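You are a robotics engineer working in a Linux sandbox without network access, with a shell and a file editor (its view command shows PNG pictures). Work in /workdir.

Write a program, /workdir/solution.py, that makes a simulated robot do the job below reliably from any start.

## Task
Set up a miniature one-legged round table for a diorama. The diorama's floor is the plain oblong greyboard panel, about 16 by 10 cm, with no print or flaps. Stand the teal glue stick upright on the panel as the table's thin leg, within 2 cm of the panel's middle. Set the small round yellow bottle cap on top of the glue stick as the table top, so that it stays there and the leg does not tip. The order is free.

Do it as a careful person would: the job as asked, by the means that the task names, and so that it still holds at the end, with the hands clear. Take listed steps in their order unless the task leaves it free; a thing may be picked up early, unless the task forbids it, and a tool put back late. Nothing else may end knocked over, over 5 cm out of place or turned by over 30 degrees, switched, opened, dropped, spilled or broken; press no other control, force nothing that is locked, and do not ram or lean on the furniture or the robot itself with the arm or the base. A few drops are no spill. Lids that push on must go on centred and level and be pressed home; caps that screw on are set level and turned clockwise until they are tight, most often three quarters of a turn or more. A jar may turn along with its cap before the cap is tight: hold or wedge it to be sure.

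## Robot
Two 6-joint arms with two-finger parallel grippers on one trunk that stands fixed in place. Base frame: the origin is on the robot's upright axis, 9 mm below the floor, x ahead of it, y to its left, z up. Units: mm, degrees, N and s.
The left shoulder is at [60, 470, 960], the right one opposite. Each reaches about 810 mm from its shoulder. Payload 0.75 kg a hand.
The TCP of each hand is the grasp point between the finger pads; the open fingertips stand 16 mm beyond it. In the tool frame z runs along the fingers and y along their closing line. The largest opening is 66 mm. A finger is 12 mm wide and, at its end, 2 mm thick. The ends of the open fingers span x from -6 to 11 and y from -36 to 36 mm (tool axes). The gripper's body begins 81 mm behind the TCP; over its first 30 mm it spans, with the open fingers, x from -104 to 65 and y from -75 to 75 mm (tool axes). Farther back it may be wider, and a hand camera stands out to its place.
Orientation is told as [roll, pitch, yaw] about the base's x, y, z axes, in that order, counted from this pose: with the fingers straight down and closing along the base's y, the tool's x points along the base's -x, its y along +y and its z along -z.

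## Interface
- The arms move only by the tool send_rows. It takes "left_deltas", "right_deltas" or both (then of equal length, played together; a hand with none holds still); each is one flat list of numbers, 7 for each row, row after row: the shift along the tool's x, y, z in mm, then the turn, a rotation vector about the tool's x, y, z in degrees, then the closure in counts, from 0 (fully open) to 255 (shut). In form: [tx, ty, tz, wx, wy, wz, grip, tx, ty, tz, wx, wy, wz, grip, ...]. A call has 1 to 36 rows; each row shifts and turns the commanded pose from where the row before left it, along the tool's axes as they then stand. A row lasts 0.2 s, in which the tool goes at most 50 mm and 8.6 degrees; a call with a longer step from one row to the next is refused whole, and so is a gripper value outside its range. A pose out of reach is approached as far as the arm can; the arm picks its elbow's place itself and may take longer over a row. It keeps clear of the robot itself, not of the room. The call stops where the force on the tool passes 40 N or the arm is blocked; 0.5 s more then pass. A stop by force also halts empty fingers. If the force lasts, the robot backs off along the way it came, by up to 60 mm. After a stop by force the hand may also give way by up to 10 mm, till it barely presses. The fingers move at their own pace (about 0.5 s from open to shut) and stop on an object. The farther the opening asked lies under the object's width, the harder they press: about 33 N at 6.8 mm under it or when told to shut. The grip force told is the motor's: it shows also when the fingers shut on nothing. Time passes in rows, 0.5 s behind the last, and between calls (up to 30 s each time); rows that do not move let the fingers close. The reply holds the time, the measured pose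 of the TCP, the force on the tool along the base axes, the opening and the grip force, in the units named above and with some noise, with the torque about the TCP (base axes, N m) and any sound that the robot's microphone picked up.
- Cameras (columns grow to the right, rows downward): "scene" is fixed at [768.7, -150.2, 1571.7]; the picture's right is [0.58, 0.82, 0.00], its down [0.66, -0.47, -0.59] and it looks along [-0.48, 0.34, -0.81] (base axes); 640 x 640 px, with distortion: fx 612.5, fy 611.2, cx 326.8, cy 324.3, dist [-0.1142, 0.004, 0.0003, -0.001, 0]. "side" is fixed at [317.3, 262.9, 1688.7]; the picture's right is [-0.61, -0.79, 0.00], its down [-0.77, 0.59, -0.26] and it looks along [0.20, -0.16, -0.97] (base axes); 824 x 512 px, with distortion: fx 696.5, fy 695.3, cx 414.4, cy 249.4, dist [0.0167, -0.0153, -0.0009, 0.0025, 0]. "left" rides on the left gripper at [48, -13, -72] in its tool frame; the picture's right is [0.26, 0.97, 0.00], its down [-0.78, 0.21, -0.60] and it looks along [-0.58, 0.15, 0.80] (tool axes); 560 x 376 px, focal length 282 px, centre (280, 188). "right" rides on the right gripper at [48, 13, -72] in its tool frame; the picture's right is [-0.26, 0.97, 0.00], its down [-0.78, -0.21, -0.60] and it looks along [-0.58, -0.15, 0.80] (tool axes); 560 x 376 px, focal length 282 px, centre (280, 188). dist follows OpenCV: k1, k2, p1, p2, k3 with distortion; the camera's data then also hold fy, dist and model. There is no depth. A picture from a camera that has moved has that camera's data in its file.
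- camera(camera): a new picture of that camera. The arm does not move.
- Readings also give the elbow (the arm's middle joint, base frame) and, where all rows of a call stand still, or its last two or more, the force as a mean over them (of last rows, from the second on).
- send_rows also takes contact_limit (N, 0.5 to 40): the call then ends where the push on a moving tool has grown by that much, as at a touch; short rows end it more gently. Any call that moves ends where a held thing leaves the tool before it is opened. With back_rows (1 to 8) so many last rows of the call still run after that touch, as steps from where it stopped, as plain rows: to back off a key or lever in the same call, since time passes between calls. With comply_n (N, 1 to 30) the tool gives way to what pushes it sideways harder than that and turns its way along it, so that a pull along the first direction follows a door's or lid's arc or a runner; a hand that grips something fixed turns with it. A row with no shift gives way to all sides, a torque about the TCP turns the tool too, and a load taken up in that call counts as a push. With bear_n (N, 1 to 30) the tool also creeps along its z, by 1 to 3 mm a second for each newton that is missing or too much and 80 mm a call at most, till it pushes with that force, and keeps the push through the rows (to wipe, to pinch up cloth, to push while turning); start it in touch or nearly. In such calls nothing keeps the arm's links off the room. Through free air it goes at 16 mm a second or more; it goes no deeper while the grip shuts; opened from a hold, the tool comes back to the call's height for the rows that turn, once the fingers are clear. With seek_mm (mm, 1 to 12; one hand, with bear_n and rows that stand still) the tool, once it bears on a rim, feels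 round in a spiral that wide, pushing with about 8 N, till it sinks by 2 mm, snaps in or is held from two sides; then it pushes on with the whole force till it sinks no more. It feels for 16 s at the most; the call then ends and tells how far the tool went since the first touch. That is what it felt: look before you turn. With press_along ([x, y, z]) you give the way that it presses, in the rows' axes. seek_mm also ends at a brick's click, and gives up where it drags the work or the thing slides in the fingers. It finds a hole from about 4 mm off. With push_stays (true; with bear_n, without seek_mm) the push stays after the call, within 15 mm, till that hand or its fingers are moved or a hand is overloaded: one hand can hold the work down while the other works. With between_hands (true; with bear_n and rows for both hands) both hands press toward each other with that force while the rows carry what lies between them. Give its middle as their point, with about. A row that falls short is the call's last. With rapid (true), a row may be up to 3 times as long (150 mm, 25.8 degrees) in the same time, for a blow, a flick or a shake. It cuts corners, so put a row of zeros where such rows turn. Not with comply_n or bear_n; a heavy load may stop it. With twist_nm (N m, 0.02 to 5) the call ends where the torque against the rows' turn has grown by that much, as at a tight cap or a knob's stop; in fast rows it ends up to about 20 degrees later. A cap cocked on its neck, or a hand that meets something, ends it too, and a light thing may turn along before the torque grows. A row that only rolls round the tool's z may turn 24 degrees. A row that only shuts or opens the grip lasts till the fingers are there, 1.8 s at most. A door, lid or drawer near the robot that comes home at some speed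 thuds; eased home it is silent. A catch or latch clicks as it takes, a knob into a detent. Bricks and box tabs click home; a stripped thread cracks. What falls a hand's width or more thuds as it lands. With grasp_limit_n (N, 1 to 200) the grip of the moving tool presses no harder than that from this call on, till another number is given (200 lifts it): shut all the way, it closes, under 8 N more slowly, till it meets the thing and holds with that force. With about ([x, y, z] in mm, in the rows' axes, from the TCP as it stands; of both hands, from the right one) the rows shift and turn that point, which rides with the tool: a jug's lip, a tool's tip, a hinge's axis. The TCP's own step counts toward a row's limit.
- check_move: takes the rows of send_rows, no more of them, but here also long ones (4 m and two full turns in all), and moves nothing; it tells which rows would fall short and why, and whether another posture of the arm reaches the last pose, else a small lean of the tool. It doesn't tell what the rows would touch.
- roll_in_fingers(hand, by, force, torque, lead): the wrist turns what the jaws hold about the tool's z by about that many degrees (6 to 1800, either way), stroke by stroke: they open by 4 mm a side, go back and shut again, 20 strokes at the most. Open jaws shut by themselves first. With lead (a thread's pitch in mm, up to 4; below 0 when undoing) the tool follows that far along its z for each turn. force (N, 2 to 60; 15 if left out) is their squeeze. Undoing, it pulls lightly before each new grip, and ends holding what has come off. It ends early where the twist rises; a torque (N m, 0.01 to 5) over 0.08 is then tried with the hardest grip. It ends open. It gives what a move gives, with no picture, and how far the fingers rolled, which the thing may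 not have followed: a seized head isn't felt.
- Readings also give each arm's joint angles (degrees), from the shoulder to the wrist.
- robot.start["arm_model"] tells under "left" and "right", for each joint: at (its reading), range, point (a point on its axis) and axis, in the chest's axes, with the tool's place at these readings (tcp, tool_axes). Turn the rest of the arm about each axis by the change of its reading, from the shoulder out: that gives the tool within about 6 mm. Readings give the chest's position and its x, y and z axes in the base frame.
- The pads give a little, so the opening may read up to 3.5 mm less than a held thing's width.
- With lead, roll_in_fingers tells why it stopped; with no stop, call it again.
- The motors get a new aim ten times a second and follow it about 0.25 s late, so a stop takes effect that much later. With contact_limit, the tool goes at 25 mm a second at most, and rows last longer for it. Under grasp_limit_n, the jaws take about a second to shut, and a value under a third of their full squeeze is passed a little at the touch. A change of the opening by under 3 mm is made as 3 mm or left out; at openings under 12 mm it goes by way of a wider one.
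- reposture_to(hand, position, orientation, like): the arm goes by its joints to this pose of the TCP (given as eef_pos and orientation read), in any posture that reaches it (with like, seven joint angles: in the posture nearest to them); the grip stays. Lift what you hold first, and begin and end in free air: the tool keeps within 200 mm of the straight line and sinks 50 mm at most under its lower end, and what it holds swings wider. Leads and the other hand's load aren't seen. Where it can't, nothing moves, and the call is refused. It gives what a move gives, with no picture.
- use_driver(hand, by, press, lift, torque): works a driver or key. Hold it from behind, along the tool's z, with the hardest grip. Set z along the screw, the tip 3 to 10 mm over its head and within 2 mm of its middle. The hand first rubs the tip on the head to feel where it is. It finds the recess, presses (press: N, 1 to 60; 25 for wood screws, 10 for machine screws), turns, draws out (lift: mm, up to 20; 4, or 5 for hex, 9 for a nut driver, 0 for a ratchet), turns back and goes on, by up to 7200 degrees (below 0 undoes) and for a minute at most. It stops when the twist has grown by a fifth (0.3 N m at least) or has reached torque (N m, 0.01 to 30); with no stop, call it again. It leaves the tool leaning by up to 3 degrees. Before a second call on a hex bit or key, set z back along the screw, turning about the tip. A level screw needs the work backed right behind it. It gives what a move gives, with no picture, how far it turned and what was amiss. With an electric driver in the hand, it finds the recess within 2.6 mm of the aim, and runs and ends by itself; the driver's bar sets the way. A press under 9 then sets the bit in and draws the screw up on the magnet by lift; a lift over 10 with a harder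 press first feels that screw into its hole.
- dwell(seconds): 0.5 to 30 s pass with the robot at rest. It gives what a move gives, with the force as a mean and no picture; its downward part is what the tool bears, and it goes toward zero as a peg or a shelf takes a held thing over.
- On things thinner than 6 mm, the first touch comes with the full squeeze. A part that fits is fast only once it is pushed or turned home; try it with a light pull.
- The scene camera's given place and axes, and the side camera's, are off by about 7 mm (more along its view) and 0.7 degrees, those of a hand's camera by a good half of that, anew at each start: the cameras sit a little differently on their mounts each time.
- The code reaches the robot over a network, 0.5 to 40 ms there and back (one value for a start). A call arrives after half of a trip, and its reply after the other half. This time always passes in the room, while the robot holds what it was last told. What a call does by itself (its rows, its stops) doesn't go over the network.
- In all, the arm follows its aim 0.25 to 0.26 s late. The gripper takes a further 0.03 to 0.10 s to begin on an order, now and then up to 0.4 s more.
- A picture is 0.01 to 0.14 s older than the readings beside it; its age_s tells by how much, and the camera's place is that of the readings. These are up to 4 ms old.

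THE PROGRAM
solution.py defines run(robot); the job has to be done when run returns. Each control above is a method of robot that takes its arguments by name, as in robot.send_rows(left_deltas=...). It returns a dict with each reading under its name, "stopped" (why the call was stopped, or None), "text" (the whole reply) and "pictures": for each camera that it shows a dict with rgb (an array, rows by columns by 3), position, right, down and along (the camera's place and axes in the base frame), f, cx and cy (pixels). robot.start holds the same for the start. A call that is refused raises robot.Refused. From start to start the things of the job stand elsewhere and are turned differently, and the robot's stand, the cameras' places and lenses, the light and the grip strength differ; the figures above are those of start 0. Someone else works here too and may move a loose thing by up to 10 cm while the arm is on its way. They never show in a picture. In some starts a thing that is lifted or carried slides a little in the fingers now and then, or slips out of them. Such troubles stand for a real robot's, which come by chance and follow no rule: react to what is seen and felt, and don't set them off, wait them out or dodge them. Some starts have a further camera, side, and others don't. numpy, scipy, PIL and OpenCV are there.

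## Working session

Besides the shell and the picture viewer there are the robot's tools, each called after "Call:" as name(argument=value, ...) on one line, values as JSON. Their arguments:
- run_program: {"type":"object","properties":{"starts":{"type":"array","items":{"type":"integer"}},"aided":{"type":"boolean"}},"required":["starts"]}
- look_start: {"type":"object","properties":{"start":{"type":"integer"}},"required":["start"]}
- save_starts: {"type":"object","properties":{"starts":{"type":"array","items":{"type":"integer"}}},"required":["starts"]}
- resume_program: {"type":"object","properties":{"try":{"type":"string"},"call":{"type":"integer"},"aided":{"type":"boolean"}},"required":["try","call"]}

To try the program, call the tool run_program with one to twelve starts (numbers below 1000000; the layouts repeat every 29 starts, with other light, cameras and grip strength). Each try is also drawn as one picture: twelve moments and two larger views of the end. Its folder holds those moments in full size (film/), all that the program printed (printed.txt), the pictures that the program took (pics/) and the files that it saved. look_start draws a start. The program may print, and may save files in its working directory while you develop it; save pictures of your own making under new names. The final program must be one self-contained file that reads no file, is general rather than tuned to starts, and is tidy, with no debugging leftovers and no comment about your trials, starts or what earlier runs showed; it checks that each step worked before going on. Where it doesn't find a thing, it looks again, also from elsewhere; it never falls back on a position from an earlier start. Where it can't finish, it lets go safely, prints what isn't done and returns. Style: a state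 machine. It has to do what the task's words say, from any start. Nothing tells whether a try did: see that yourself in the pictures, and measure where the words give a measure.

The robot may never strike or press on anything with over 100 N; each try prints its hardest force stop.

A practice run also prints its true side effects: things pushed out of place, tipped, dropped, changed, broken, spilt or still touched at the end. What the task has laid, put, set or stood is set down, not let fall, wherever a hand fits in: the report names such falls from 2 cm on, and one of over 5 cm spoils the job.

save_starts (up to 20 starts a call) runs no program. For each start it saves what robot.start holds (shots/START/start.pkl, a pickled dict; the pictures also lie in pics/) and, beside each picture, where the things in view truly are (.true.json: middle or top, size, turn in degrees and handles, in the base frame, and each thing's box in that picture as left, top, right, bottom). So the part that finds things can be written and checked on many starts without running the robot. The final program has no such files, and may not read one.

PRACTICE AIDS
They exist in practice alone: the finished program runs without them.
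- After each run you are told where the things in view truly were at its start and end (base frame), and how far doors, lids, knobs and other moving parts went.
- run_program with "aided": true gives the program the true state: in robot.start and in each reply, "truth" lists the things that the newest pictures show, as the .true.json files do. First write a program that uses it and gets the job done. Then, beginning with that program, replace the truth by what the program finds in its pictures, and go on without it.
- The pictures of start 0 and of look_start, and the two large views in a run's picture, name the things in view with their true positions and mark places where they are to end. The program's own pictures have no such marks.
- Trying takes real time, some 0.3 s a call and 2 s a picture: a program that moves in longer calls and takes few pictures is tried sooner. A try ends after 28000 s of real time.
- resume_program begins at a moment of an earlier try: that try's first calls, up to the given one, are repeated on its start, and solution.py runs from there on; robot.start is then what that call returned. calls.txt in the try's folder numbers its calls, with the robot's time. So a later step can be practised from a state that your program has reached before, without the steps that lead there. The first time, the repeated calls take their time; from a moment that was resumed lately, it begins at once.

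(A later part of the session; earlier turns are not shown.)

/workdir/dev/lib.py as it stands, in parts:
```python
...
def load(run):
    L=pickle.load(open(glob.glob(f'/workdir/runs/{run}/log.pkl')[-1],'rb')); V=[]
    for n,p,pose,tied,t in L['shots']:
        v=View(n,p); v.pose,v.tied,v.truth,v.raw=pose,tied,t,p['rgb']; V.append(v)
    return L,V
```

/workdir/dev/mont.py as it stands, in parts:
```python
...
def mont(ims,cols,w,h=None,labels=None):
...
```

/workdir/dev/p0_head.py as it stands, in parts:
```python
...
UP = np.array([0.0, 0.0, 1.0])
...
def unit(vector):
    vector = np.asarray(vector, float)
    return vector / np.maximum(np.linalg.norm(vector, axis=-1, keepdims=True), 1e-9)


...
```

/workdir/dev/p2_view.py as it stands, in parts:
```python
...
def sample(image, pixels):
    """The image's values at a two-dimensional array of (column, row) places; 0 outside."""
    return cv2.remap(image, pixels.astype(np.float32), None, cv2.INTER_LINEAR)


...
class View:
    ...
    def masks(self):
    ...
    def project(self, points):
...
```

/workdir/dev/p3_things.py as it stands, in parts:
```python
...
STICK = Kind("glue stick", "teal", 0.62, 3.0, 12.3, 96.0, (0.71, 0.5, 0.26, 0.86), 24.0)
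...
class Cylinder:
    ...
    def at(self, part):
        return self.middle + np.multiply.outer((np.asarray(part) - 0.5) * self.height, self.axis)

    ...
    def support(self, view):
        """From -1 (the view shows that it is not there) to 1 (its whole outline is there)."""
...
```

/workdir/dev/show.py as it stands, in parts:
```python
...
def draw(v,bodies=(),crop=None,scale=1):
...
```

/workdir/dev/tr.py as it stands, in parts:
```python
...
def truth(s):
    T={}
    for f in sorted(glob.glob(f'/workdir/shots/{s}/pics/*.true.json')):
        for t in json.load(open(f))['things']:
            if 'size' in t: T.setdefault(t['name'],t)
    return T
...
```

View /workdir/v/a.png

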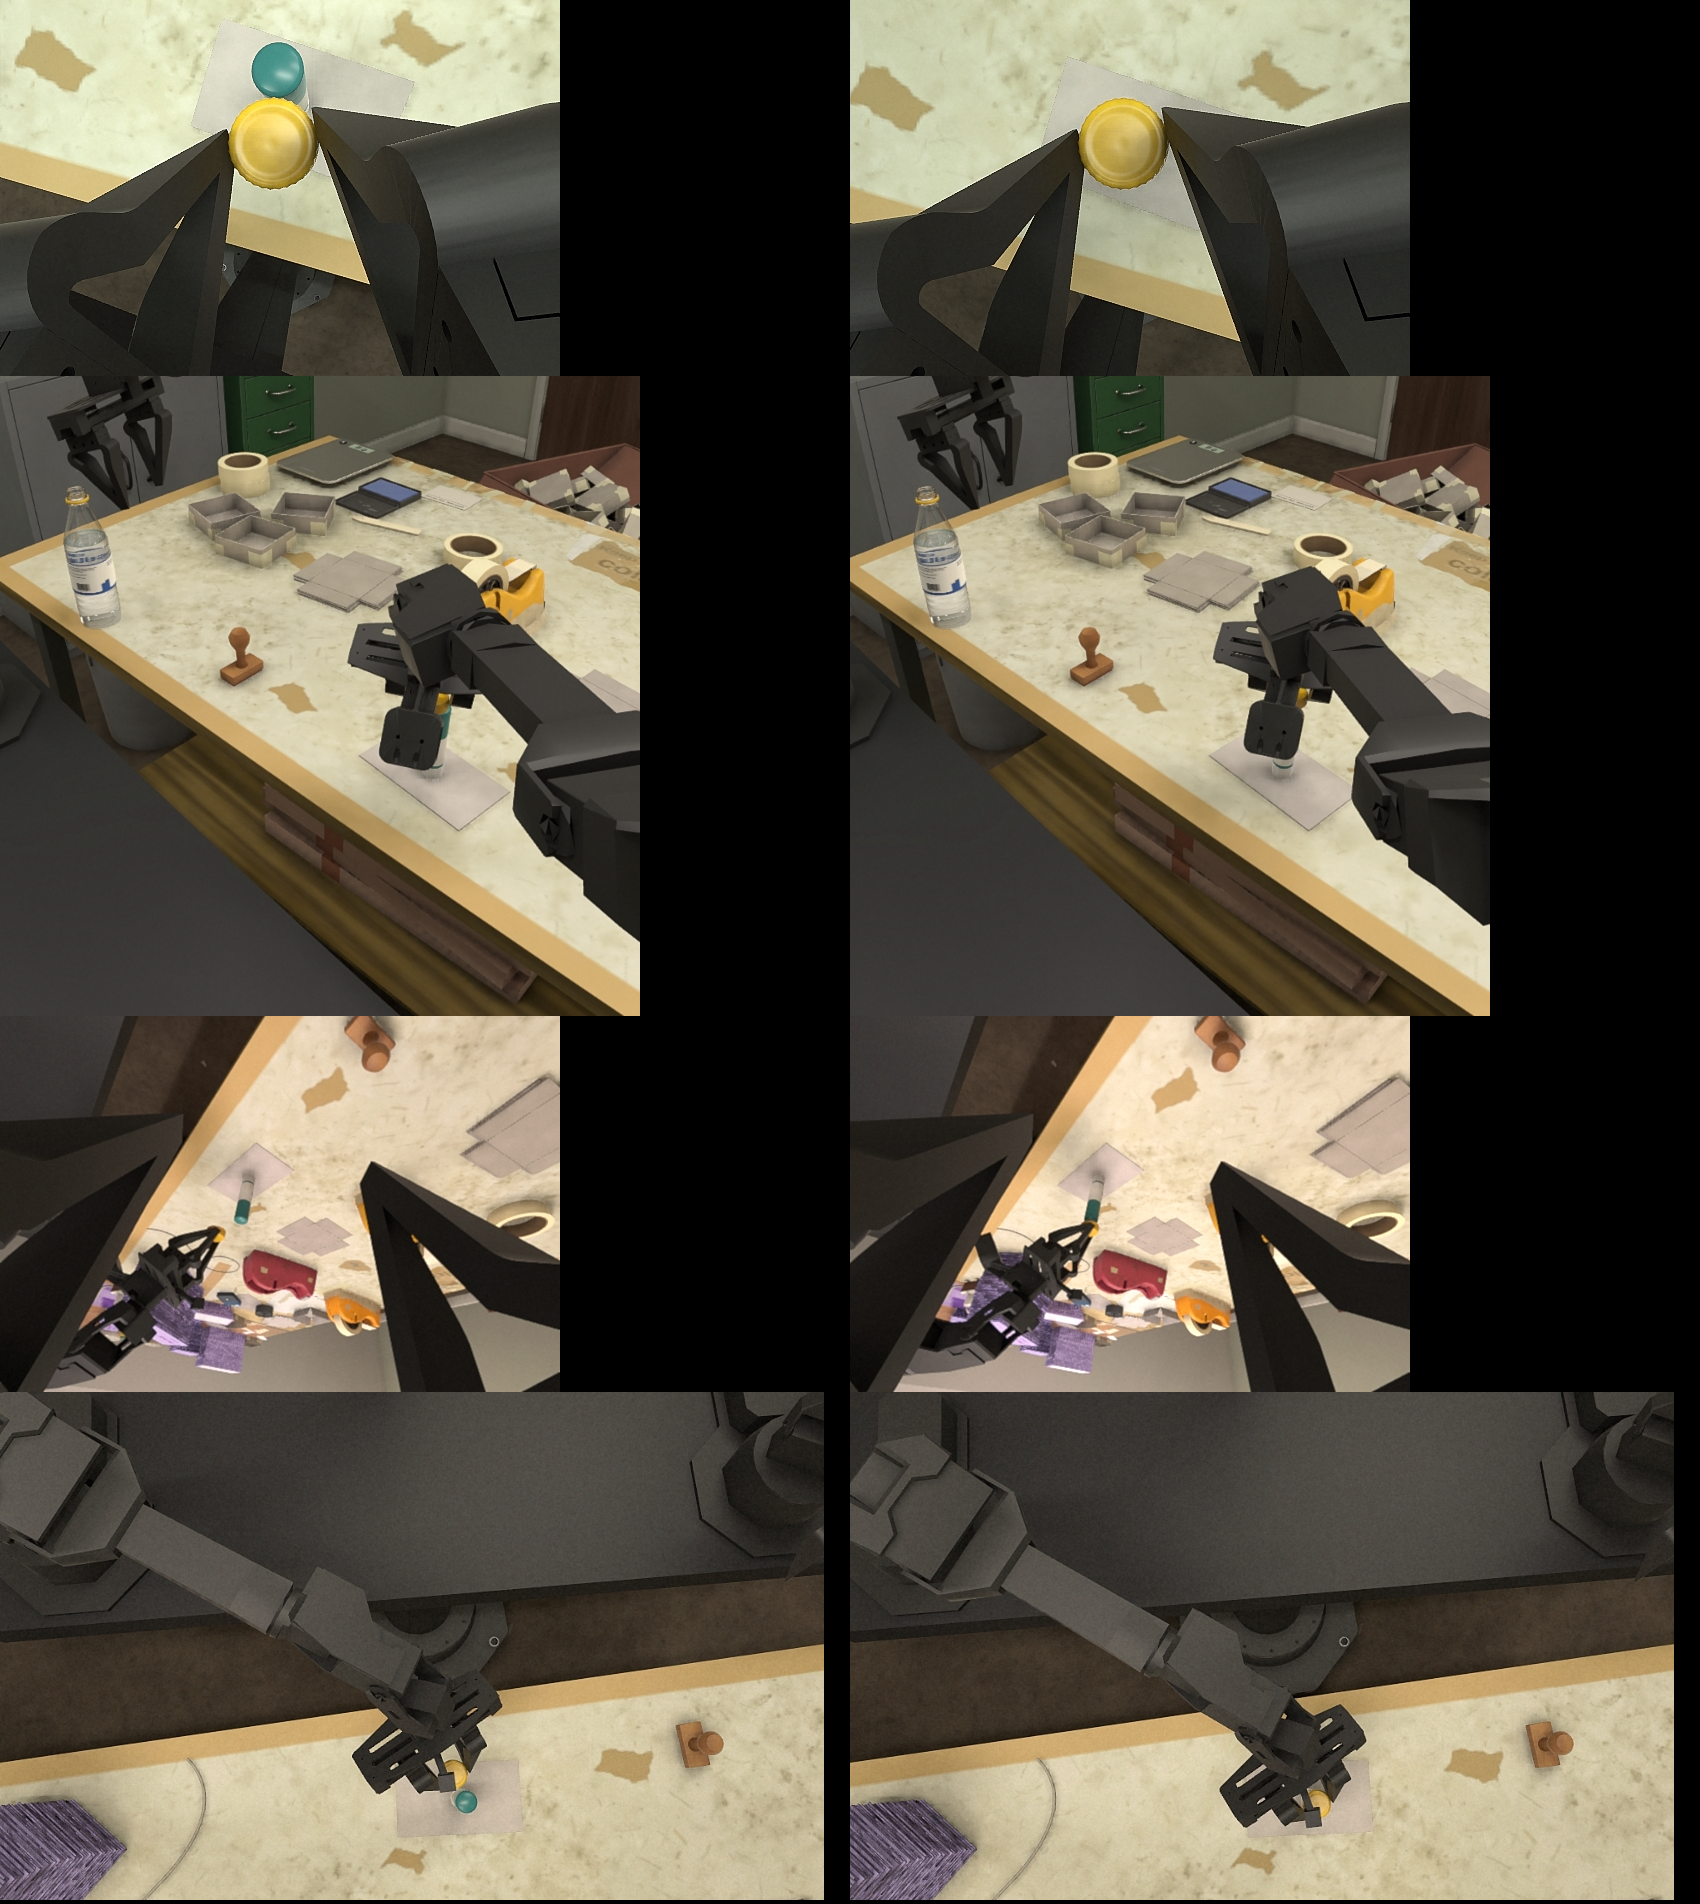

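Call:
run_program(starts=[1183])

```text
start 1183: the program ran to its end; ended at 215 s after 155 calls; force stops 0; side effects: none; picture: runs/028_start1183/film.png
truly, at the start (base frame, mm): glue stick middle [353.0, 88.0, 821.0], turned 9.0 degrees; greyboard panel middle [442.0, 8.0, 810.0], turned 88.0 degrees; lid middle [366.0, -138.0, 816.0], turned 93.0 degrees; lot stamp middle [400.0, 315.0, 847.0], turned -177.0 degrees; grey cord middle [547.0, -364.0, 811.0]; blank wall middle [620.0, -56.0, 810.0], turned to 0.0 degrees (shut 0.0, open 90.0)
truly, at the end (base frame, mm): glue stick middle [444.0, 11.0, 861.0], turned 7.0 degrees; greyboard panel middle [442.0, 8.0, 810.0], turned 88.0 degrees; lid middle [426.0, -118.0, 816.0], turned 142.0 degrees; blank wall middle [620.0, -56.0, 810.0], turned to 0.0 degrees (shut 0.0, open 90.0); lot stamp middle [400.0, 315.0, 847.0], turned -177.0 degrees; blank wall middle [683.0, -126.0, 810.0], turned to 0.0 degrees (shut 0.0, open 90.0); greyboard blank middle [686.0, -60.0, 810.0], turned 87.0 degrees; grey cord middle [547.0, -364.0, 811.0]; water bottle middle [330.0, 575.0, 916.0], turned -174.0 degrees; blank wall middle [689.0, 6.0, 810.0], turned to 0.0 degrees (shut 0.0, open 90.0); tape dispenser middle [727.0, -233.0, 856.0], turned 9.0 degrees; blank wall middle [752.0, -63.0, 810.0], turned to 0.0 degrees (shut 0.0, open 90.0); tape roll middle [702.0, 153.0, 881.0], turned to 0.0 degrees (shut 0.0, open 360.0); tape dispenser middle [734.0, 154.0, 856.0], turned 1.0 degrees
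truly, parts that move: blank wall turns from 0 (shut) to 90 (open) degrees: 0 at the start, 0 to 0 on the way, 0 at the end; blank wall turns from 0 (shut) to 90 (open) degrees: 0 at the start, 0 to 0 on the way, 0 at the end; blank wall turns from 0 (shut) to 90 (open) degrees: 0 at the start, 0 to 0 on the way, 0 at the end; blank wall turns from 0 (shut) to 90 (open) degrees: 0 at the start, 0 to 0 on the way, 0 at the end; tape roll turns from 0 (shut) to 360 (open) degrees: 0 at the start, 0 to 0 on the way, 0 at the end; blank wall turns from 0 (shut) to 90 (open) degrees: 0 at the start, 0 to 0 on the way, 0 at the end
Setback in APPROACH: the glue stick is not seen where it was
Not done: the cap is not set level on the stick.
```

```bash
cd /workdir; cut -c1-220 runs/028_start1183/debug.txt | sed -n 1,130p
```

```text
BEGIN 1 s 122 MB
   view 0 scene False [] 800.0 
   mount left [-2.9, 2.2, -0.2] 0.2
   view 1 left True [(0, 385, 436)] 808.9 [-0.5, 1.0, -1.7, 0.1, 2.5, 0.3]
   mount right [-3.8, 2.1, -4.8] 0.1
   view 2 right True [(0, 212, 224), (1, 157, 172)] 803.7 [-0.5, -2.0, 3.0, 2.7, -1.8, -1.5]
SURVEY 3 s 206 MB
LOOK 3 s 206 MB
   move left [290.0, 320.0, 1111.3] miss [0.4, -0.3, -0.3] [-0.1, 0.3, 0.0] F 14.2 q [-30.0, -15.0, 95.0, -5.0, 82.0, 15.0]
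   move right [290.0, -320.0, 1111.3] miss [0.2, 0.2, -0.2] [-0.3, 0.0, 0.1] F 14.1 q [31.0, -13.0, 93.0, 1.0, 85.0, -13.0]
   mount left [-2.8, 1.9, -0.4] 0.2
   view 5 left True [(4, 439, 508), (3, 271, 292), (1, 257, 277)] 802.3 [1.2, 0.4, 0.2, -0.5, 1.2, 1.7]
   mount right [-4.3, 2.0, -4.9] 0.0
   view 6 right True [(2, 307, 346), (3, 188, 197), (4, 252, 263)] 803.2 [-0.9, -1.6, 1.9, 2.6, -1.1, -2.3]
  panel [440.1, 7.2] 86 [164.0, 94.0] true None merit 1.10
  stick [352.1, 88.3, 815.5] tilt 90.0 d 24.6 h 99.1 sup [0.9, 0.4, 0.0, 1.0] 
  cap [364.5, -138.9, 809.3] tilt 0.0 d 30.7 h 12.3 sup [0.9, 0.0, 0.9, 0.7]
DECIDE 10 s 215 MB
  verdict 119.6 [4.7, -178.3, -6.2] 0.0
   route lift 0.0 0.0 0.0
   move left [290.0, 320.0, 1113.2] miss [-0.1, 0.5, -0.5] [0.2, 0.0, 0.1] F 13.5 q [-27.0, -14.0, 94.0, -10.0, 84.0, 37.0]
   route lift 0.0 0.0 0.0
   move right [290.0, -320.0, 1113.2] miss [-0.2, -1.1, -0.1] [-0.2, 0.4, 0.0] F 7.4 q [26.0, -11.0, 92.0, 8.0, 87.0, -38.0]
  direct 2.5 0
  plan glue stick 2.5 right -52.5@0.71 1.4 to ([440.0, 7.0, 855.0], 0) True
APPROACH 10 s 215 MB
   route lift 0.0 0.0 0.0
   move right [364.3, 11.2, 894.1] miss [-0.3, -2.1, -0.6] [-0.2, -0.2, 0.2] F 19.3 q [49.0, 45.0, 69.0, 38.0, 48.0, -72.0]
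   mount right [-3.7, 2.1, -4.9] 0.1
   view 8 right True [(7, 94, 99), (1, 84, 93), (4, 109, 118)] 804.8 [-0.6, -0.8, 2.2, 3.3, -2.1, -3.3]
  close [351.9, 87.9, 815.8] tilt 90.0 d 25.3 h 99.0 sup [0.9, 0.3, 0.0, 1.0, -1.0]
   mount right [-3.7, 2.1, -4.9] 0.1
   view 9 right True [(8, 313, 319), (7, 96, 102), (1, 84, 94), (4, 107, 118)] 804.8 [-0.6, -0.8, 2.2, 3.3, -2.1, -3.3]
   mount left [-2.7, 2.2, -0.0] 0.1
   view 11 left True [(7, 275, 298), (4, 407, 450), (5, 354, 384)] 804.9 [0.6, 0.6, -0.2, -0.3, 1.5, 1.1]
RECOVER 13 s 215 MB
SURVEY 13 s 215 MB
LOOK 13 s 215 MB
   route lift 0.0 0.0 0.0
   move right [290.0, -320.0, 1114.9] miss [-0.4, -0.9, -0.7] [0.0, 0.1, 0.1] F 9.9 q [26.0, -12.0, 92.0, 8.0, 88.0, -37.0]
   mount left [-2.6, 2.2, -0.3] 0.1
   view 14 left True [(11, 505, 529), (7, 319, 339), (13, 430, 482)] 804.9 [0.7, 0.6, -0.2, -0.3, 1.5, 1.1]
   mount right [-3.7, 2.0, -4.8] 0.0
   view 15 right True [(6, 376, 391), (2, 314, 355), (7, 271, 303), (13, 327, 353)] 806.4 [-0.8, -1.4, 1.6, 2.6, -0.9, -2.3]
  panel [438.9, 5.5] 85 [162.0, 92.0] true None merit 1.48
  stick [343.7, -5.3, 818.6] tilt 90.0 d 24.4 h 100.2 sup [0.9, 0.6, 0.9, 1.0] 
  cap [363.8, -138.9, 812.4] tilt 0.0 d 30.5 h 12.0 sup [0.9, 0.8, 0.9, 0.7]
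DECIDE 21 s 227 MB
  verdict 97.2 [23.3, -83.5, -6.2] 0.0
  direct 4.5 0
  plan glue stick 4.5 right -52.5@0.71 3.4 to ([440.0, 7.0, 855.0], 0) True
APPROACH 21 s 227 MB
   route lift 46.9 0.0 0.0
   move right [338.7, -83.4, 897.3] miss [0.1, -0.5, 0.2] [-0.2, -0.1, 0.2] F 14.8 q [45.0, 28.0, 98.0, 45.0, 34.0, -75.0]
   mount right [-3.8, 1.9, -4.5] 0.0
   view 17 right True [(16, 100, 114), (4, 108, 135), (2, 19, 24)] 807.6 [-0.6, -0.8, 1.7, 3.5, -1.6, -3.3]
  close [343.6, -5.1, 818.7] tilt 90.0 d 24.7 h 99.7 sup [0.9, 0.5, 0.9, 1.0, 1.0]
   move right [340.9, -50.9, 855.4] miss [0.6, 0.4, -0.1] [-0.1, -0.2, 0.3] F 11.4 q [48.0, 36.0, 93.0, 49.0, 31.0, -79.0]
   mount right [-3.6, 1.7, -4.8] 0.0
   view 18 right True [(17, 69, 86), (16, 58, 66), (4, 53, 68)] 808.2 [-0.5, -0.9, 1.7, 3.7, -1.6, -3.4]
  close [343.7, -4.7, 818.8] tilt 90.0 d 24.9 h 99.3 sup [0.8, 0.4, 0.9, 0.9, 1.0, 1.0]
GRASP 22 s 227 MB
   move right [341.8, -36.7, 837.5] miss [-0.4, -0.8, -0.9] [-0.2, -0.1, 0.4] F 14.7 q [49.0, 40.0, 91.0, 51.0, 29.0, -80.0]
   move right [342.2, -29.0, 827.5] miss [0.8, 0.6, 0.8] [0.2, -0.4, 0.2] F 9.1 q [50.0, 42.0, 90.0, 52.0, 28.0, -81.0]
   gripped 23.5 [0.6, 0.1, 0.4]
   view 19 right True [(17, 16, 18), (18, 11, 13), (16, 9, 9), (13, 11, 14)] 809.6 [-0.3, -0.9, 1.7, 4.2, -1.6, -3.4]
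   in hand [-13.2, -1.0, 20.0] [344.3, -4.7, 821.0] tilt 90.0 d 24.9 h 99.3 sup [0.6]
   move right [341.9, -27.3, 856.7] miss [-1.1, -0.8, -2.1] [-0.2, 0.0, 0.2] F 10.6 q [50.0, 39.0, 89.0, 46.0, 30.0, -74.0]
CARRY 23 s 227 MB
   route lift 5.8 0.0 0.0
   move right [432.4, 6.2, 906.0] miss [-0.7, 0.0, -1.6] [0.1, 0.3, -0.1] F 7.3 q [66.0, 54.0, 58.0, -62.0, 59.0, -82.0]
ALIGN 23 s 227 MB
   view 20 right True [(16, 73, 73), (13, 146, 151), (14, 124, 129)] 809.6 [-0.4, -1.3, 2.6, 1.7, -0.7, -0.6]
   mount left [-2.6, 2.2, -0.2] 0.1
   view 22 left True [(14, 488, 498), (16, 250, 263), (13, 370, 418)] 809.6 [-0.3, 0.9, -0.9, -0.0, 1.6, 0.1]
   refit [8.2, 7.4]
   held [-13.0, -1.2, 19.5] [45.3, -0.1, -35.1] tilt 1.8 [0.6, 0.1, 0.3, 0.4] gap 23.5 [443.8, 1.9, 888.1] tilt 1.8 d 24.9 h 99.3 sup []
  panel [436.9, 5.7] 85 [162.0, 92.0] true None merit 0.80
SET_DOWN 28 s 238 MB
   move right [432.6, 6.2, 886.1] miss [-0.2, -0.7, -2.3] [0.1, 0.3, 0.1] F 22.5 q [66.0, 57.0, 56.0, -61.0, 58.0, -82.0]
   view 24 right True [(16, 76, 76), (20, 249, 265), (13, 110, 111)] 809.6 [-0.4, -1.3, 2.6, 1.8, -0.8, -0.6]
   refit [6.2, 5.4]
   held [-12.8, -1.0, 19.6] [45.3, -0.1, -35.1] tilt 0.4 [0.6] gap 23.5 [439.8, 6.6, 861.5] tilt 0.4 d 24.9 h 99.3 sup []
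   move right [432.5, 6.4, 879.5] miss [0.8, 1.5, 3.8] [0.3, -0.0, 0.0] F 15.8 q [66.0, 58.0, 56.0, -61.0, 58.0, -81.0]
   lower 10.3 -1.5
   lower 10.3 0.0
   lower 10.2 1.4
   lower 10.2 2.9
   lower 10.2 4.4
   set [1.1, 1.9, 6.1]
RELEASE 28 s 238 MB
   move right [359.5, 9.6, 952.7] miss [-0.0, -0.3, 1.9] [0.1, 0.1, -0.2] F 23.3 q [74.0, 47.0, 61.0, -58.0, 67.0, -82.0]
SURVEY 28 s 238 MB
LOOK 28 s 238 MB
   route lift 0.0 0.0 0.0
   move right [290.0, -320.0, 1119.6] miss [-0.4, 0.0, 0.2] [-0.2, -0.2, 0.4] F 14.2 q [26.0, -12.0, 90.0, 9.0, 88.0, -39.0]
   mount left [-2.4, 2.1, -0.1] 0.1
   view 26 left True [(14, 525, 538), (16, 290, 310), (25, 417, 461)] 809.6 [-0.3, 0.9, -0.9, -0.0, 1.6, 0.1]
   mount right [-3.8, 2.0, -4.9] 0.1
   view 27 right True [(15, 488, 503), (2, 321, 346), (7, 239, 261), (25, 268, 302)] 809.6 [-0.5, -1.4, 1.3, 2.5, -0.8, -1.9]
  panel [437.0, 5.4] 86 [160.0, 92.0] true None merit 0.98
  stick [441.3, 10.2, 859.5] tilt 0.0 d 24.8 h 99.8 sup [1.0, 0.9, 1.0, 0.7] 
  cap [362.8, -138.9, 815.5] tilt 0.0 d 30.3 h 11.8 sup [0.9, 0.8, 0.9, 0.7]
DECIDE 36 s 245 MB
  verdict 2.0 [-77.5, -148.2, -95.6] 0.0
  direct 1.6 0
  plan bottle cap 1.6 right -30@0.5 0.2 to ([440.0, 9.0, 917.0], 0) True
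APPROACH 36 s 245 MB
   route lift 0.0 0.0 0.0
   move right [339.3, -98.2, 897.7] miss [-1.0, -0.0, -0.8] [0.0, 0.3, 0.1] F 21.4 q [64.0, 49.0, 59.0, -27.0, 90.0, -51.0]
   mount right [-4.1, 2.0, -4.5] 0.0
   view 29 right True [(28, 47, 56), (25, 47, 51), (2, 45, 51)] 809.6 [-0.4, -1.2, 2.0, 2.7, -1.2, -1.4]
  close [362.9, -138.9, 815.5] tilt 0.0 d 30.4 h 11.8 sup [0.9, 0.8, 0.9, 0.7, 1.0]
   move right [351.5, -119.2, 855.7] miss [0.1, 1.0, 0.0] [0.2, 0.2, -0.0] F 7.6 q [61.0, 50.0, 65.0, -28.0, 83.0, -50.0]
   mount right [-3.5, 2.2, -5.3] 0.3
   view 30 right True [(29, 98, 115), (7, 33, 37), (25, 30, 33)] 809.6 [-0.4, -1.0, 1.8, 2.6, -1.2, -1.3]
  close [362.9, -138.9, 815.5] tilt 0.0 d 30.4 h 11.8 sup [0.9, 0.8, 0.9, 0.7, 1.0, 0.9]
GRASP 37 s 245 MB
   move right [356.7, -128.1, 837.7] miss [0.3, 0.9, 0.7] [0.3, 0.1, -0.1] F 6.6 q [60.0, 51.0, 68.0, -29.0, 79.0, -49.0]
   move right [359.6, -133.1, 827.7] miss [0.3, -0.4, -0.4] [0.2, 0.1, -0.2] F 8.0 q [60.0, 51.0, 69.0, -29.0, 77.0, -49.0]
   gripped 30.4 [0.7, -1.0, -0.3]
   view 31 right True [(30, 65, 73), (25, 19, 21), (28, 16, 17)] 809.6 [-0.4, -1.0, 1.9, 2.5, -1.3, -1.3]
   in hand [-1.9, -0.9, 14.5] [364.1, -138.7, 813.7] tilt 0.0 d 30.4 h 11.8 sup [0.8]
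   move right [360.5, -134.3, 855.2] miss [-0.8, 0.4, 1.9] [0.4, 0.2, -0.0] F 8.2 q [60.0, 48.0, 68.0, -28.0, 81.0, -51.0]
CARRY 38 s 245 MB
   route lift 23.7 0.0 0.0
   move right [400.8, -5.8, 958.5] miss [0.9, -0.0, 0.4] [-0.0, 0.1, -0.1] F 9.0 q [59.0, 40.0, 61.0, -20.0, 53.0, -143.0]
ALIGN 38 s 245 MB
   view 32 right True [(7, 124, 127), (4, 122, 128), (14, 112, 114)] 809.6 [-0.5, -1.4, 2.4, 1.9, -1.6, -1.2]
   mount left [-2.4, 2.1, -0.1] 0.1
```

```bash
cd /workdir; cat dev/lib.py dev/show.py dev/crop.py dev/sum.py dev/ed.py
```

```text
import glob,sys,time,pickle,json
sys.path.insert(0,'/workdir/dev')
from tr import *; from mont import mont
for f in ['/workdir/dev/p0_head.py','/workdir/dev/dbg.py']+sorted(glob.glob('/workdir/dev/p[1-9]*.py')): exec(compile(open(f).read(),f,'exec'))
np.set_printoptions(precision=1,suppress=True,linewidth=170)
cv2.setNumThreads(1)
def load(run):
    L=pickle.load(open(glob.glob(f'/workdir/runs/{run}/log.pkl')[-1],'rb')); V=[]
    for n,p,pose,tied,t in L['shots']:
        v=View(n,p); v.pose,v.tied,v.truth,v.raw=pose,tied,t,p['rgb']; V.append(v)
    return L,V
from lib import *
def draw(v,bodies=(),crop=None,scale=1):
    im=cv2.resize(v.raw[...,::-1].copy(),None,fx=scale,fy=scale,interpolation=cv2.INTER_CUBIC)
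    for c,col in (('teal',(0,0,255)),('yellow',(255,0,255))):
        for p in v.outlines[c]: cv2.circle(im,np.intp((p+.5)*scale),0 if scale<3 else 1,col,-1)
    for b in bodies:
        ring=ROUND@across(b.axis)*b.radius
        for part in {0,b.kind.colour_from,1}:
            cv2.polylines(im,[np.int32((v.project(b.at(part)+ring)+.5)*scale)],True,(0,255,0),1)
    if crop is not None:
        c=np.intp(v.project(np.array(crop[0],float))*scale); r=crop[1]*scale
        im=cv2.getRectSubPix(im,(2*r,2*r),tuple(map(float,c)))
    return im
def body(v,n):
    t=v.truth['truth'][n]; return t and np.array(t['centre'])
if __name__=='__main__':
    L,V=load(sys.argv[1]); idx=list(map(int,sys.argv[2:]))
    print([(i,v.name,v.truth['tag'][:3]) for i,v in enumerate(V) if not v.fixed and v.truth['tag']!='SURVEY'])
    cv2.imwrite('/workdir/v/a.png',mont([draw(V[i]) for i in idx],3,560,376,[f"{i} {V[i].name} {V[i].truth['tag']}" for i in idx]))
# python crop.py RUN point radius_mm idx... -> v/a.png (several RUN groups split by +)
from lib import *
ims=[];names=[]
for grp in ' '.join(sys.argv[1:]).split(' + '):
    a=grp.split(); L=pickle.load(open(glob.glob(f'/workdir/runs/{a[0]}/log.pkl')[-1],'rb')); c=np.array(eval(a[1]),float)
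    for i in map(int,a[3:]):
        n,p,pose,tied,t=L['shots'][i]; v=View(n,p); v.pose=pose
        r=int(float(a[2])*v.focal[0]/max((c-v.eye)@pose[:3,2],30))
        ims.append(cv2.resize(cv2.getRectSubPix(p['rgb'][...,::-1].copy(),(2*r,2*r),tuple(map(float,v.project(c)))),(220,220),interpolation=cv2.INTER_CUBIC)); names.append(f"{a[0][9:]} {i} {n} {t['tag'][:4]}")
cv2.imwrite('../v/a.png',mont(ims,6,220,220,names))
import sys,glob,re,pickle,numpy as np
for d in sorted(glob.glob('/workdir/runs/%s*'%sys.argv[1])):
    try: T=open(d+'/debug.txt').read().split('\n')
    except OSError: continue
    o=[]
    for l in T:
        w=l.split()
        if not w: continue
        l=re.sub(r'\.0\b','',l).replace(', ',' ')
        if w[0]=='plan': m=re.match(r'\s*plan \w+ (\w+) (\S+) (\w+) (\S+).* (\w+)$',l); o.append(f"\n    {m[1]} {m[3][0]}{m[4]} c{m[2]}{'' if m[5]=='True' else ' relay'}:")
        elif w[0]=='panel': o.append('p'+w[-1])
        elif w[0]=='held': m=re.search(r'tilt (\S+) \[(\S*?)[ \]].*?(?:true tilt (\d+).*)?$',l); o.append(f"t{m[1]}/{m[3] or ''}({m[2]})")
        elif w[0]=='gripped': o.append('G'+w[1])
        elif w[0]=='set': o.append(l.strip())
        elif w[0]=='tap': m=re.search(r'(\[.*?\]) purchase (\S+) q \[\S+ \S+ (\S+)',l); o.append(f"TAP{m[1]}g{m[2]}b{m[3]}")
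        elif w[0] in('RECOVER','GIVE_UP','STOP','REFUSED'): o.append(w[0])
        elif w[0]=='view' and w[3]=='False' and int(w[1])>3: o.append('untied'+w[1])
        elif w[0]=='verdict': v=l
    print(d.split('/')[-1],' '.join(o),v)
def sub(f,a,b):
    f='/workdir/dev/'+f if not f.startswith('/') else f
    import glob; f=glob.glob(f+'*')[0] if not f.endswith('.py') else f
    s=open(f).read(); assert s.count(a)==1,(f,a,s.count(a)); open(f,'w').write(s.replace(a,b))
```

```bash
cd /workdir; cut -c1-220 runs/028_start1183/debug.txt | sed -n 130,160p; cd dev; export OMP_NUM_THREADS=1; python - <<'P'
from show import *
L,V=load('028_start1183')
st=Cylinder(STICK,np.array([441.3,10.2,859.5]),UP,12.4,99.8)
ims=[];names=[]
for i in (26,34,38,42,46,37):
    v=V[i]; print(i,v.name,v.truth['tag'],st.support(v),v.white)
    ims.append(draw(v,[st],crop=(st.at(0.8),30),scale=7)); names.append(f'{i} {v.name}')
cv2.imwrite('../v/a.png',mont(ims,3,420,420,names))
P
```

```text
   mount left [-2.4, 2.1, -0.1] 0.1
   view 34 left True [(26, 556, 563), (28, 303, 324), (25, 419, 460)] 809.6 [-0.3, 0.9, -0.8, -0.0, 1.6, 0.1]
   refit [8.1, 7.3]
   held [-1.2, -0.5, 12.3] [28.7, -0.0, -49.6] tilt 0.4 [0.8, 0.1, 0.4, -0.3] gap 30.4 [407.5, -4.8, 949.6] tilt 0.4 d 30.4 h 11.8 sup []
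  stick [440.6, 9.4, 861.3] tilt 0.0 d 24.7 h 99.4 sup [0.5, 0.3, 1.0, 0.6]
SEAT_CAP 40 s 245 MB
   move right [436.4, 6.4, 938.2] miss [0.9, -0.4, -0.8] [0.2, -0.0, -0.2] F 4.1 q [56.0, 48.0, 53.0, -18.0, 53.0, -146.0]
   view 36 right True [(7, 126, 129), (0, 124, 126), (32, 157, 162)] 809.6 [-0.5, -1.6, 2.9, 1.9, -2.0, -1.2]
   mount left [-2.4, 2.1, -0.0] 0.1
   view 38 left True [(34, 577, 583), (28, 289, 314), (25, 400, 446)] 809.6 [-0.3, 0.9, -0.8, -0.0, 1.6, 0.1]
   refit [8.9, 8.1]
   held [-1.3, -0.3, 12.6] [28.6, -0.0, -49.6] tilt 0.3 [0.8, 0.3, 0.3, -0.1] gap 30.4 [441.2, 7.9, 925.3] tilt 0.3 d 30.4 h 11.8 sup []
  stick [440.6, 9.3, 861.3] tilt 0.0 d 24.7 h 99.4 sup [0.5, 0.0, 0.0, 0.7, -0.8] cap-stick [0.6, -1.4, 63.9] true None
CARRY 42 s 245 MB
   route lift 16.7 16.7 0.0
   move right [401.1, -5.0, 956.5] miss [0.4, -0.1, -0.3] [0.1, 0.1, -0.3] F 8.7 q [59.0, 41.0, 60.0, -19.0, 54.0, -142.0]
ALIGN 42 s 245 MB
   view 40 right True [(32, 197, 214), (7, 112, 115), (4, 112, 113)] 809.6 [-0.4, -1.4, 2.5, 1.9, -1.8, -1.2]
   mount left [-2.4, 2.1, -0.0] 0.1
   view 42 left True [(34, 587, 592), (28, 304, 325), (25, 417, 460)] 809.6 [-0.3, 0.9, -0.9, -0.0, 1.6, 0.1]
   refit [7.6, 6.8]
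   held [-1.4, -0.3, 12.3] [28.9, -0.0, -49.5] tilt 0.3 [0.8, -0.0, 0.3, -0.3] gap 30.4 [405.9, -1.1, 945.3] tilt 0.3 d 30.4 h 11.8 sup []
  stick [440.6, 9.3, 861.3] tilt 0.0 d 24.6 h 99.3 sup [0.6, 0.2, 1.0, 0.5]
SEAT_CAP 45 s 245 MB
   move right [436.3, 6.6, 938.1] miss [1.1, 0.1, -0.5] [0.1, 0.1, 0.1] F 6.4 q [56.0, 48.0, 53.0, -18.0, 54.0, -146.0]
   view 44 right True [(7, 124, 126), (36, 297, 304), (0, 122, 124)] 809.6 [-0.5, -1.6, 2.9, 1.9, -2.0, -1.2]
   mount left [-2.4, 2.1, -0.0] 0.1
   view 46 left True [(38, 579, 583), (28, 295, 316), (25, 413, 451)] 809.6 [-0.3, 0.9, -0.9, -0.0, 1.6, 0.1]
   refit [8.3, 7.5]
   held [-1.7, -0.7, 12.5] [29.1, 0.0, -49.4] tilt 0.4 [0.8, 0.2, 0.3, -0.3] gap 30.4 [441.3, 8.5, 925.7] tilt 0.4 d 30.4 h 11.8 sup []
  stick [440.6, 9.3, 861.3] tilt 0.0 d 24.6 h 99.3 sup [0.6, 0.0, 0.0, 0.7, -0.9] cap-stick [0.7, -0.8, 64.4] true None
26 left LOOK 0.928149753596113 [245. 221. 189.]
34 left ALIGN 0.9280301163805247 [235. 212. 181.]
38 left SEAT_CAP 0.7087254016009443 [248. 225. 191.]
42 left ALIGN 0.9112192685842895 [234. 212. 180.]
46 left SEAT_CAP 0.6750281969619268 [240. 218. 185.]
37 scene SEAT_CAP 0.0 [206. 194. 163.]
```

View /workdir/v/a.png

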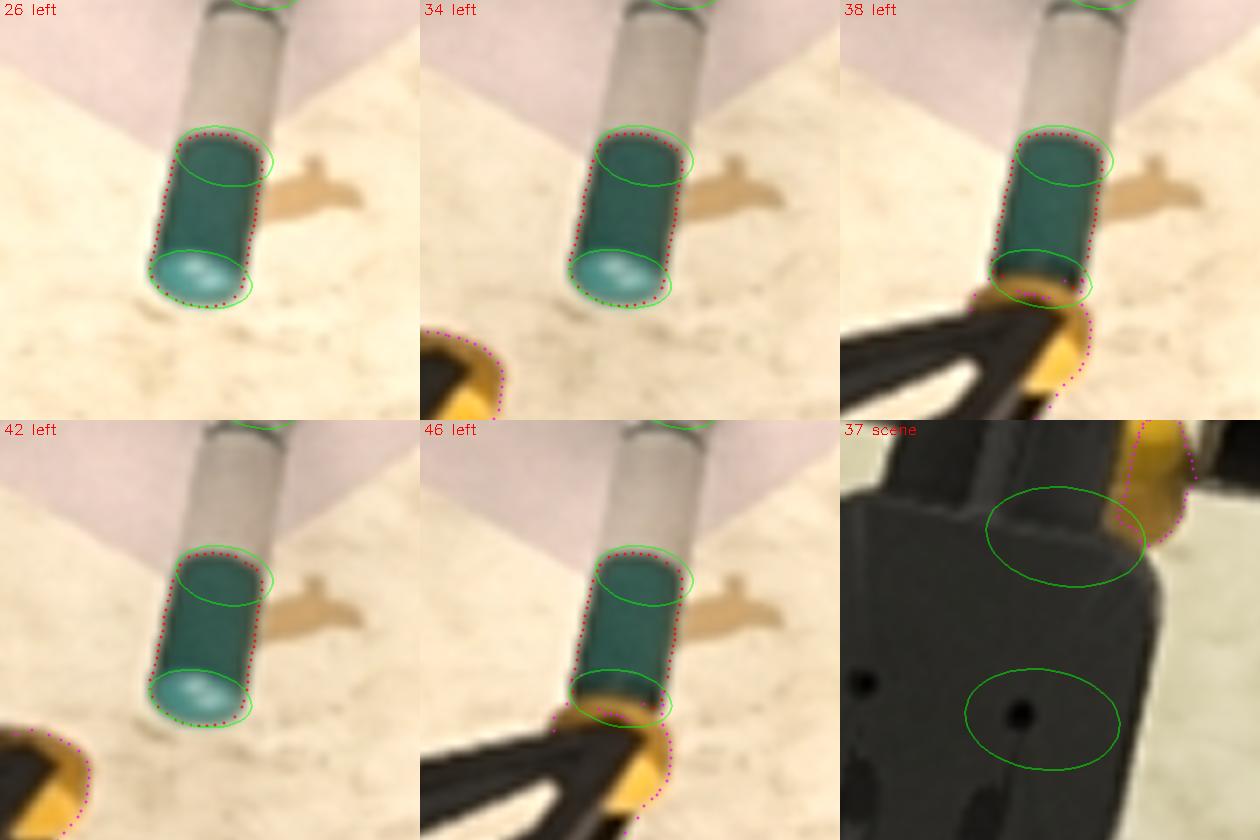

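```bash
cd /workdir/dev; export OMP_NUM_THREADS=1; python - <<'P'
from show import *
L,V=load('028_start1183')
st=Cylinder(STICK,np.array([440.6,9.3,861.3]),UP,12.4,99.4)
ims=[];names=[]
for i in (35,39):
    v=V[i]; print(i,v.name,v.truth['tag'],st.support(v),v.white)
    core = st.at(np.linspace(st.kind.colour_from, 1, 5)[1:-1])
    sideways = unit(np.cross(st.axis, st.middle - v.eye)) * st.radius * 0.6
    core = np.concatenate([core, core + sideways, core - sideways])
    print(np.round(sample(v.soft,v.project(core[None]))[0]*100))
    ims.append(draw(v,[st],crop=(st.at(0.8),30),scale=7)); names.append(f'{i} {v.name}')
    m=np.dstack([v.masks['teal']*255,v.masks['yellow']*255,v.masks['dark']*255]).astype(np.uint8)
    v.raw=m[...,::-1]
    ims.append(draw(v,[st],crop=(st.at(0.8),30),scale=7)); names.append(f'{i} masks')
cv2.imwrite('../v/a.png',mont(ims,4,420,420,names))
P
```

```text
35 side ALIGN 0.5503303141149583 [206. 194. 160.]
[[56. 79. 88.]
 [58. 81. 90.]
 [59. 82. 92.]
 [47. 73. 81.]
 [46. 72. 80.]
 [44. 70. 78.]
 [52. 77. 86.]
 [52. 77. 85.]
 [50. 76. 84.]]
39 side SEAT_CAP -0.7777777777777778 [206. 194. 159.]
[[93. 83. 63.]
 [94. 83. 62.]
 [95. 83. 61.]
 [92. 80. 51.]
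 [94. 81. 54.]
 [95. 83. 56.]
 [36. 34. 35.]
 [41. 38. 37.]
 [43. 40. 38.]]
```

View /workdir/v/a.png

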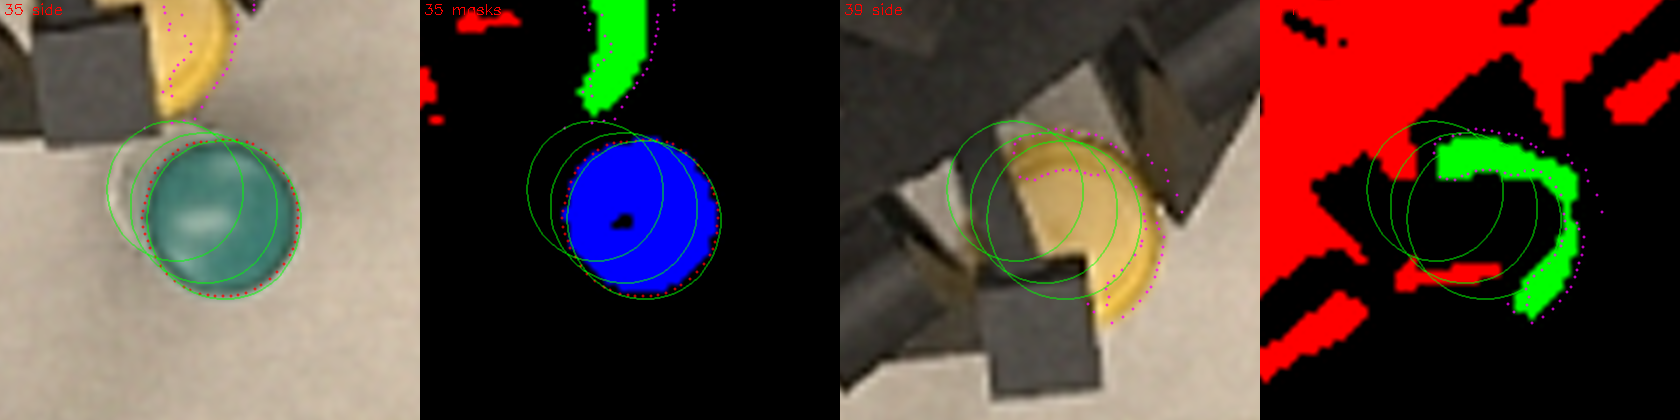

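```bash
cd /workdir; python - <<'P'
import glob,re,numpy as np
rows=[]
for f in sorted(glob.glob('runs/0[12]*/debug.txt')):
    st=''
    for l in open(f):
        w=l.split()
        if not w: continue
        if w[0].isupper(): st=w[0]
        if w[0]=='stick' and st in('ALIGN','SEAT_CAP'):
            m=re.search(r'sup (\[.*?\])',l)
            if not m: continue
            s=eval(m[1])
            if st=='SEAT_CAP': s=s[1:]
            if len(s)>=3: rows.append((st,f.split('/')[1],s))
for st in ('ALIGN','SEAT_CAP'):
    R=[r for r in rows if r[0]==st and '028' not in r[1]]
    print(st,len(R))
    for r in sorted(R,key=lambda r:sum(r[2]))[:14]: print('  ',r[1],r[2],round(sum(r[2]),1),round(r[2][0]+sum(max(x,0) for x in r[2][1:]),1))
    print(' own',np.percentile([r[2][0] for r in R],[0,5,50]))
P
```

```text
ALIGN 48
   019_start73 [1.0, 0.0, 0.0, 0.0] 1.0 1.0
   022_start113 [0.5, 0.7, 0.8, -1.0] 1.0 2.0
   025_start5802 [0.7, -0.3, 0.9] 1.3 1.6
   019_start73 [0.8, 0.1, 0.0, 0.6] 1.5 1.5
   023_start150 [0.6, 0.9, 1.0, -1.0] 1.5 2.5
   025_start2902 [0.8, 0.7, 0.9, -0.9] 1.5 2.4
   020_start74 [0.5, 0.0, 0.8, 0.3] 1.6 1.6
   020_start78 [0.8, 0.8, 1.0, -1.0] 1.6 2.6
   024_start151 [0.8, 0.7, 0.9, -0.7] 1.7 2.4
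   024_start147 [1.0, 0.7, 0.9, -0.7] 1.9 2.6
   024_start154 [0.7, 0.8, 1.0, -0.6] 1.9 2.5
   019_start68 [0.8, 1.0, 0.0, 0.1] 1.9 1.9
   025_start2902 [0.9, 0.8, 0.9, -0.7] 1.9 2.6
   019_start70 [0.9, 0.9, 0.0, 0.4] 2.2 2.2
 own [0.5  0.5  0.75]
SEAT_CAP 78
   019_start73 [0.6, -0.3, 0.0, 0.0] 0.3 0.6
   024_start154 [0.0, 0.5, 0.8, -1.0] 0.3 1.3
   024_start163 [0.0, 0.7, 0.7, -1.0] 0.4 1.4
   022_start120 [0.0, -0.2, 0.6, 0.0] 0.4 0.6
   025_start2918 [0.0, 0.4, 0.3, -0.3] 0.4 0.7
   025_start2918 [0.0, 0.4, 0.3, -0.3] 0.4 0.7
   025_start5802 [0.0, -0.3, 0.8] 0.5 0.8
   025_start5802 [0.0, -0.3, 0.8] 0.5 0.8
   024_start163 [0.0, 0.7, 0.8, -0.9] 0.6 1.5
   025_start2918 [0.0, 0.3, 0.6, -0.3] 0.6 0.9
   025_start2918 [0.0, 0.3, 0.4, -0.1] 0.6 0.7
   025_start2918 [0.0, 0.3, 0.4, -0.1] 0.6 0.7
   019_start72 [0.5, 0.9, 0.0, -0.7] 0.7 1.4
   019_start73 [0.8, 0.0, 0.0, 0.0] 0.8 0.8
 own [0.  0.  0.4]
```

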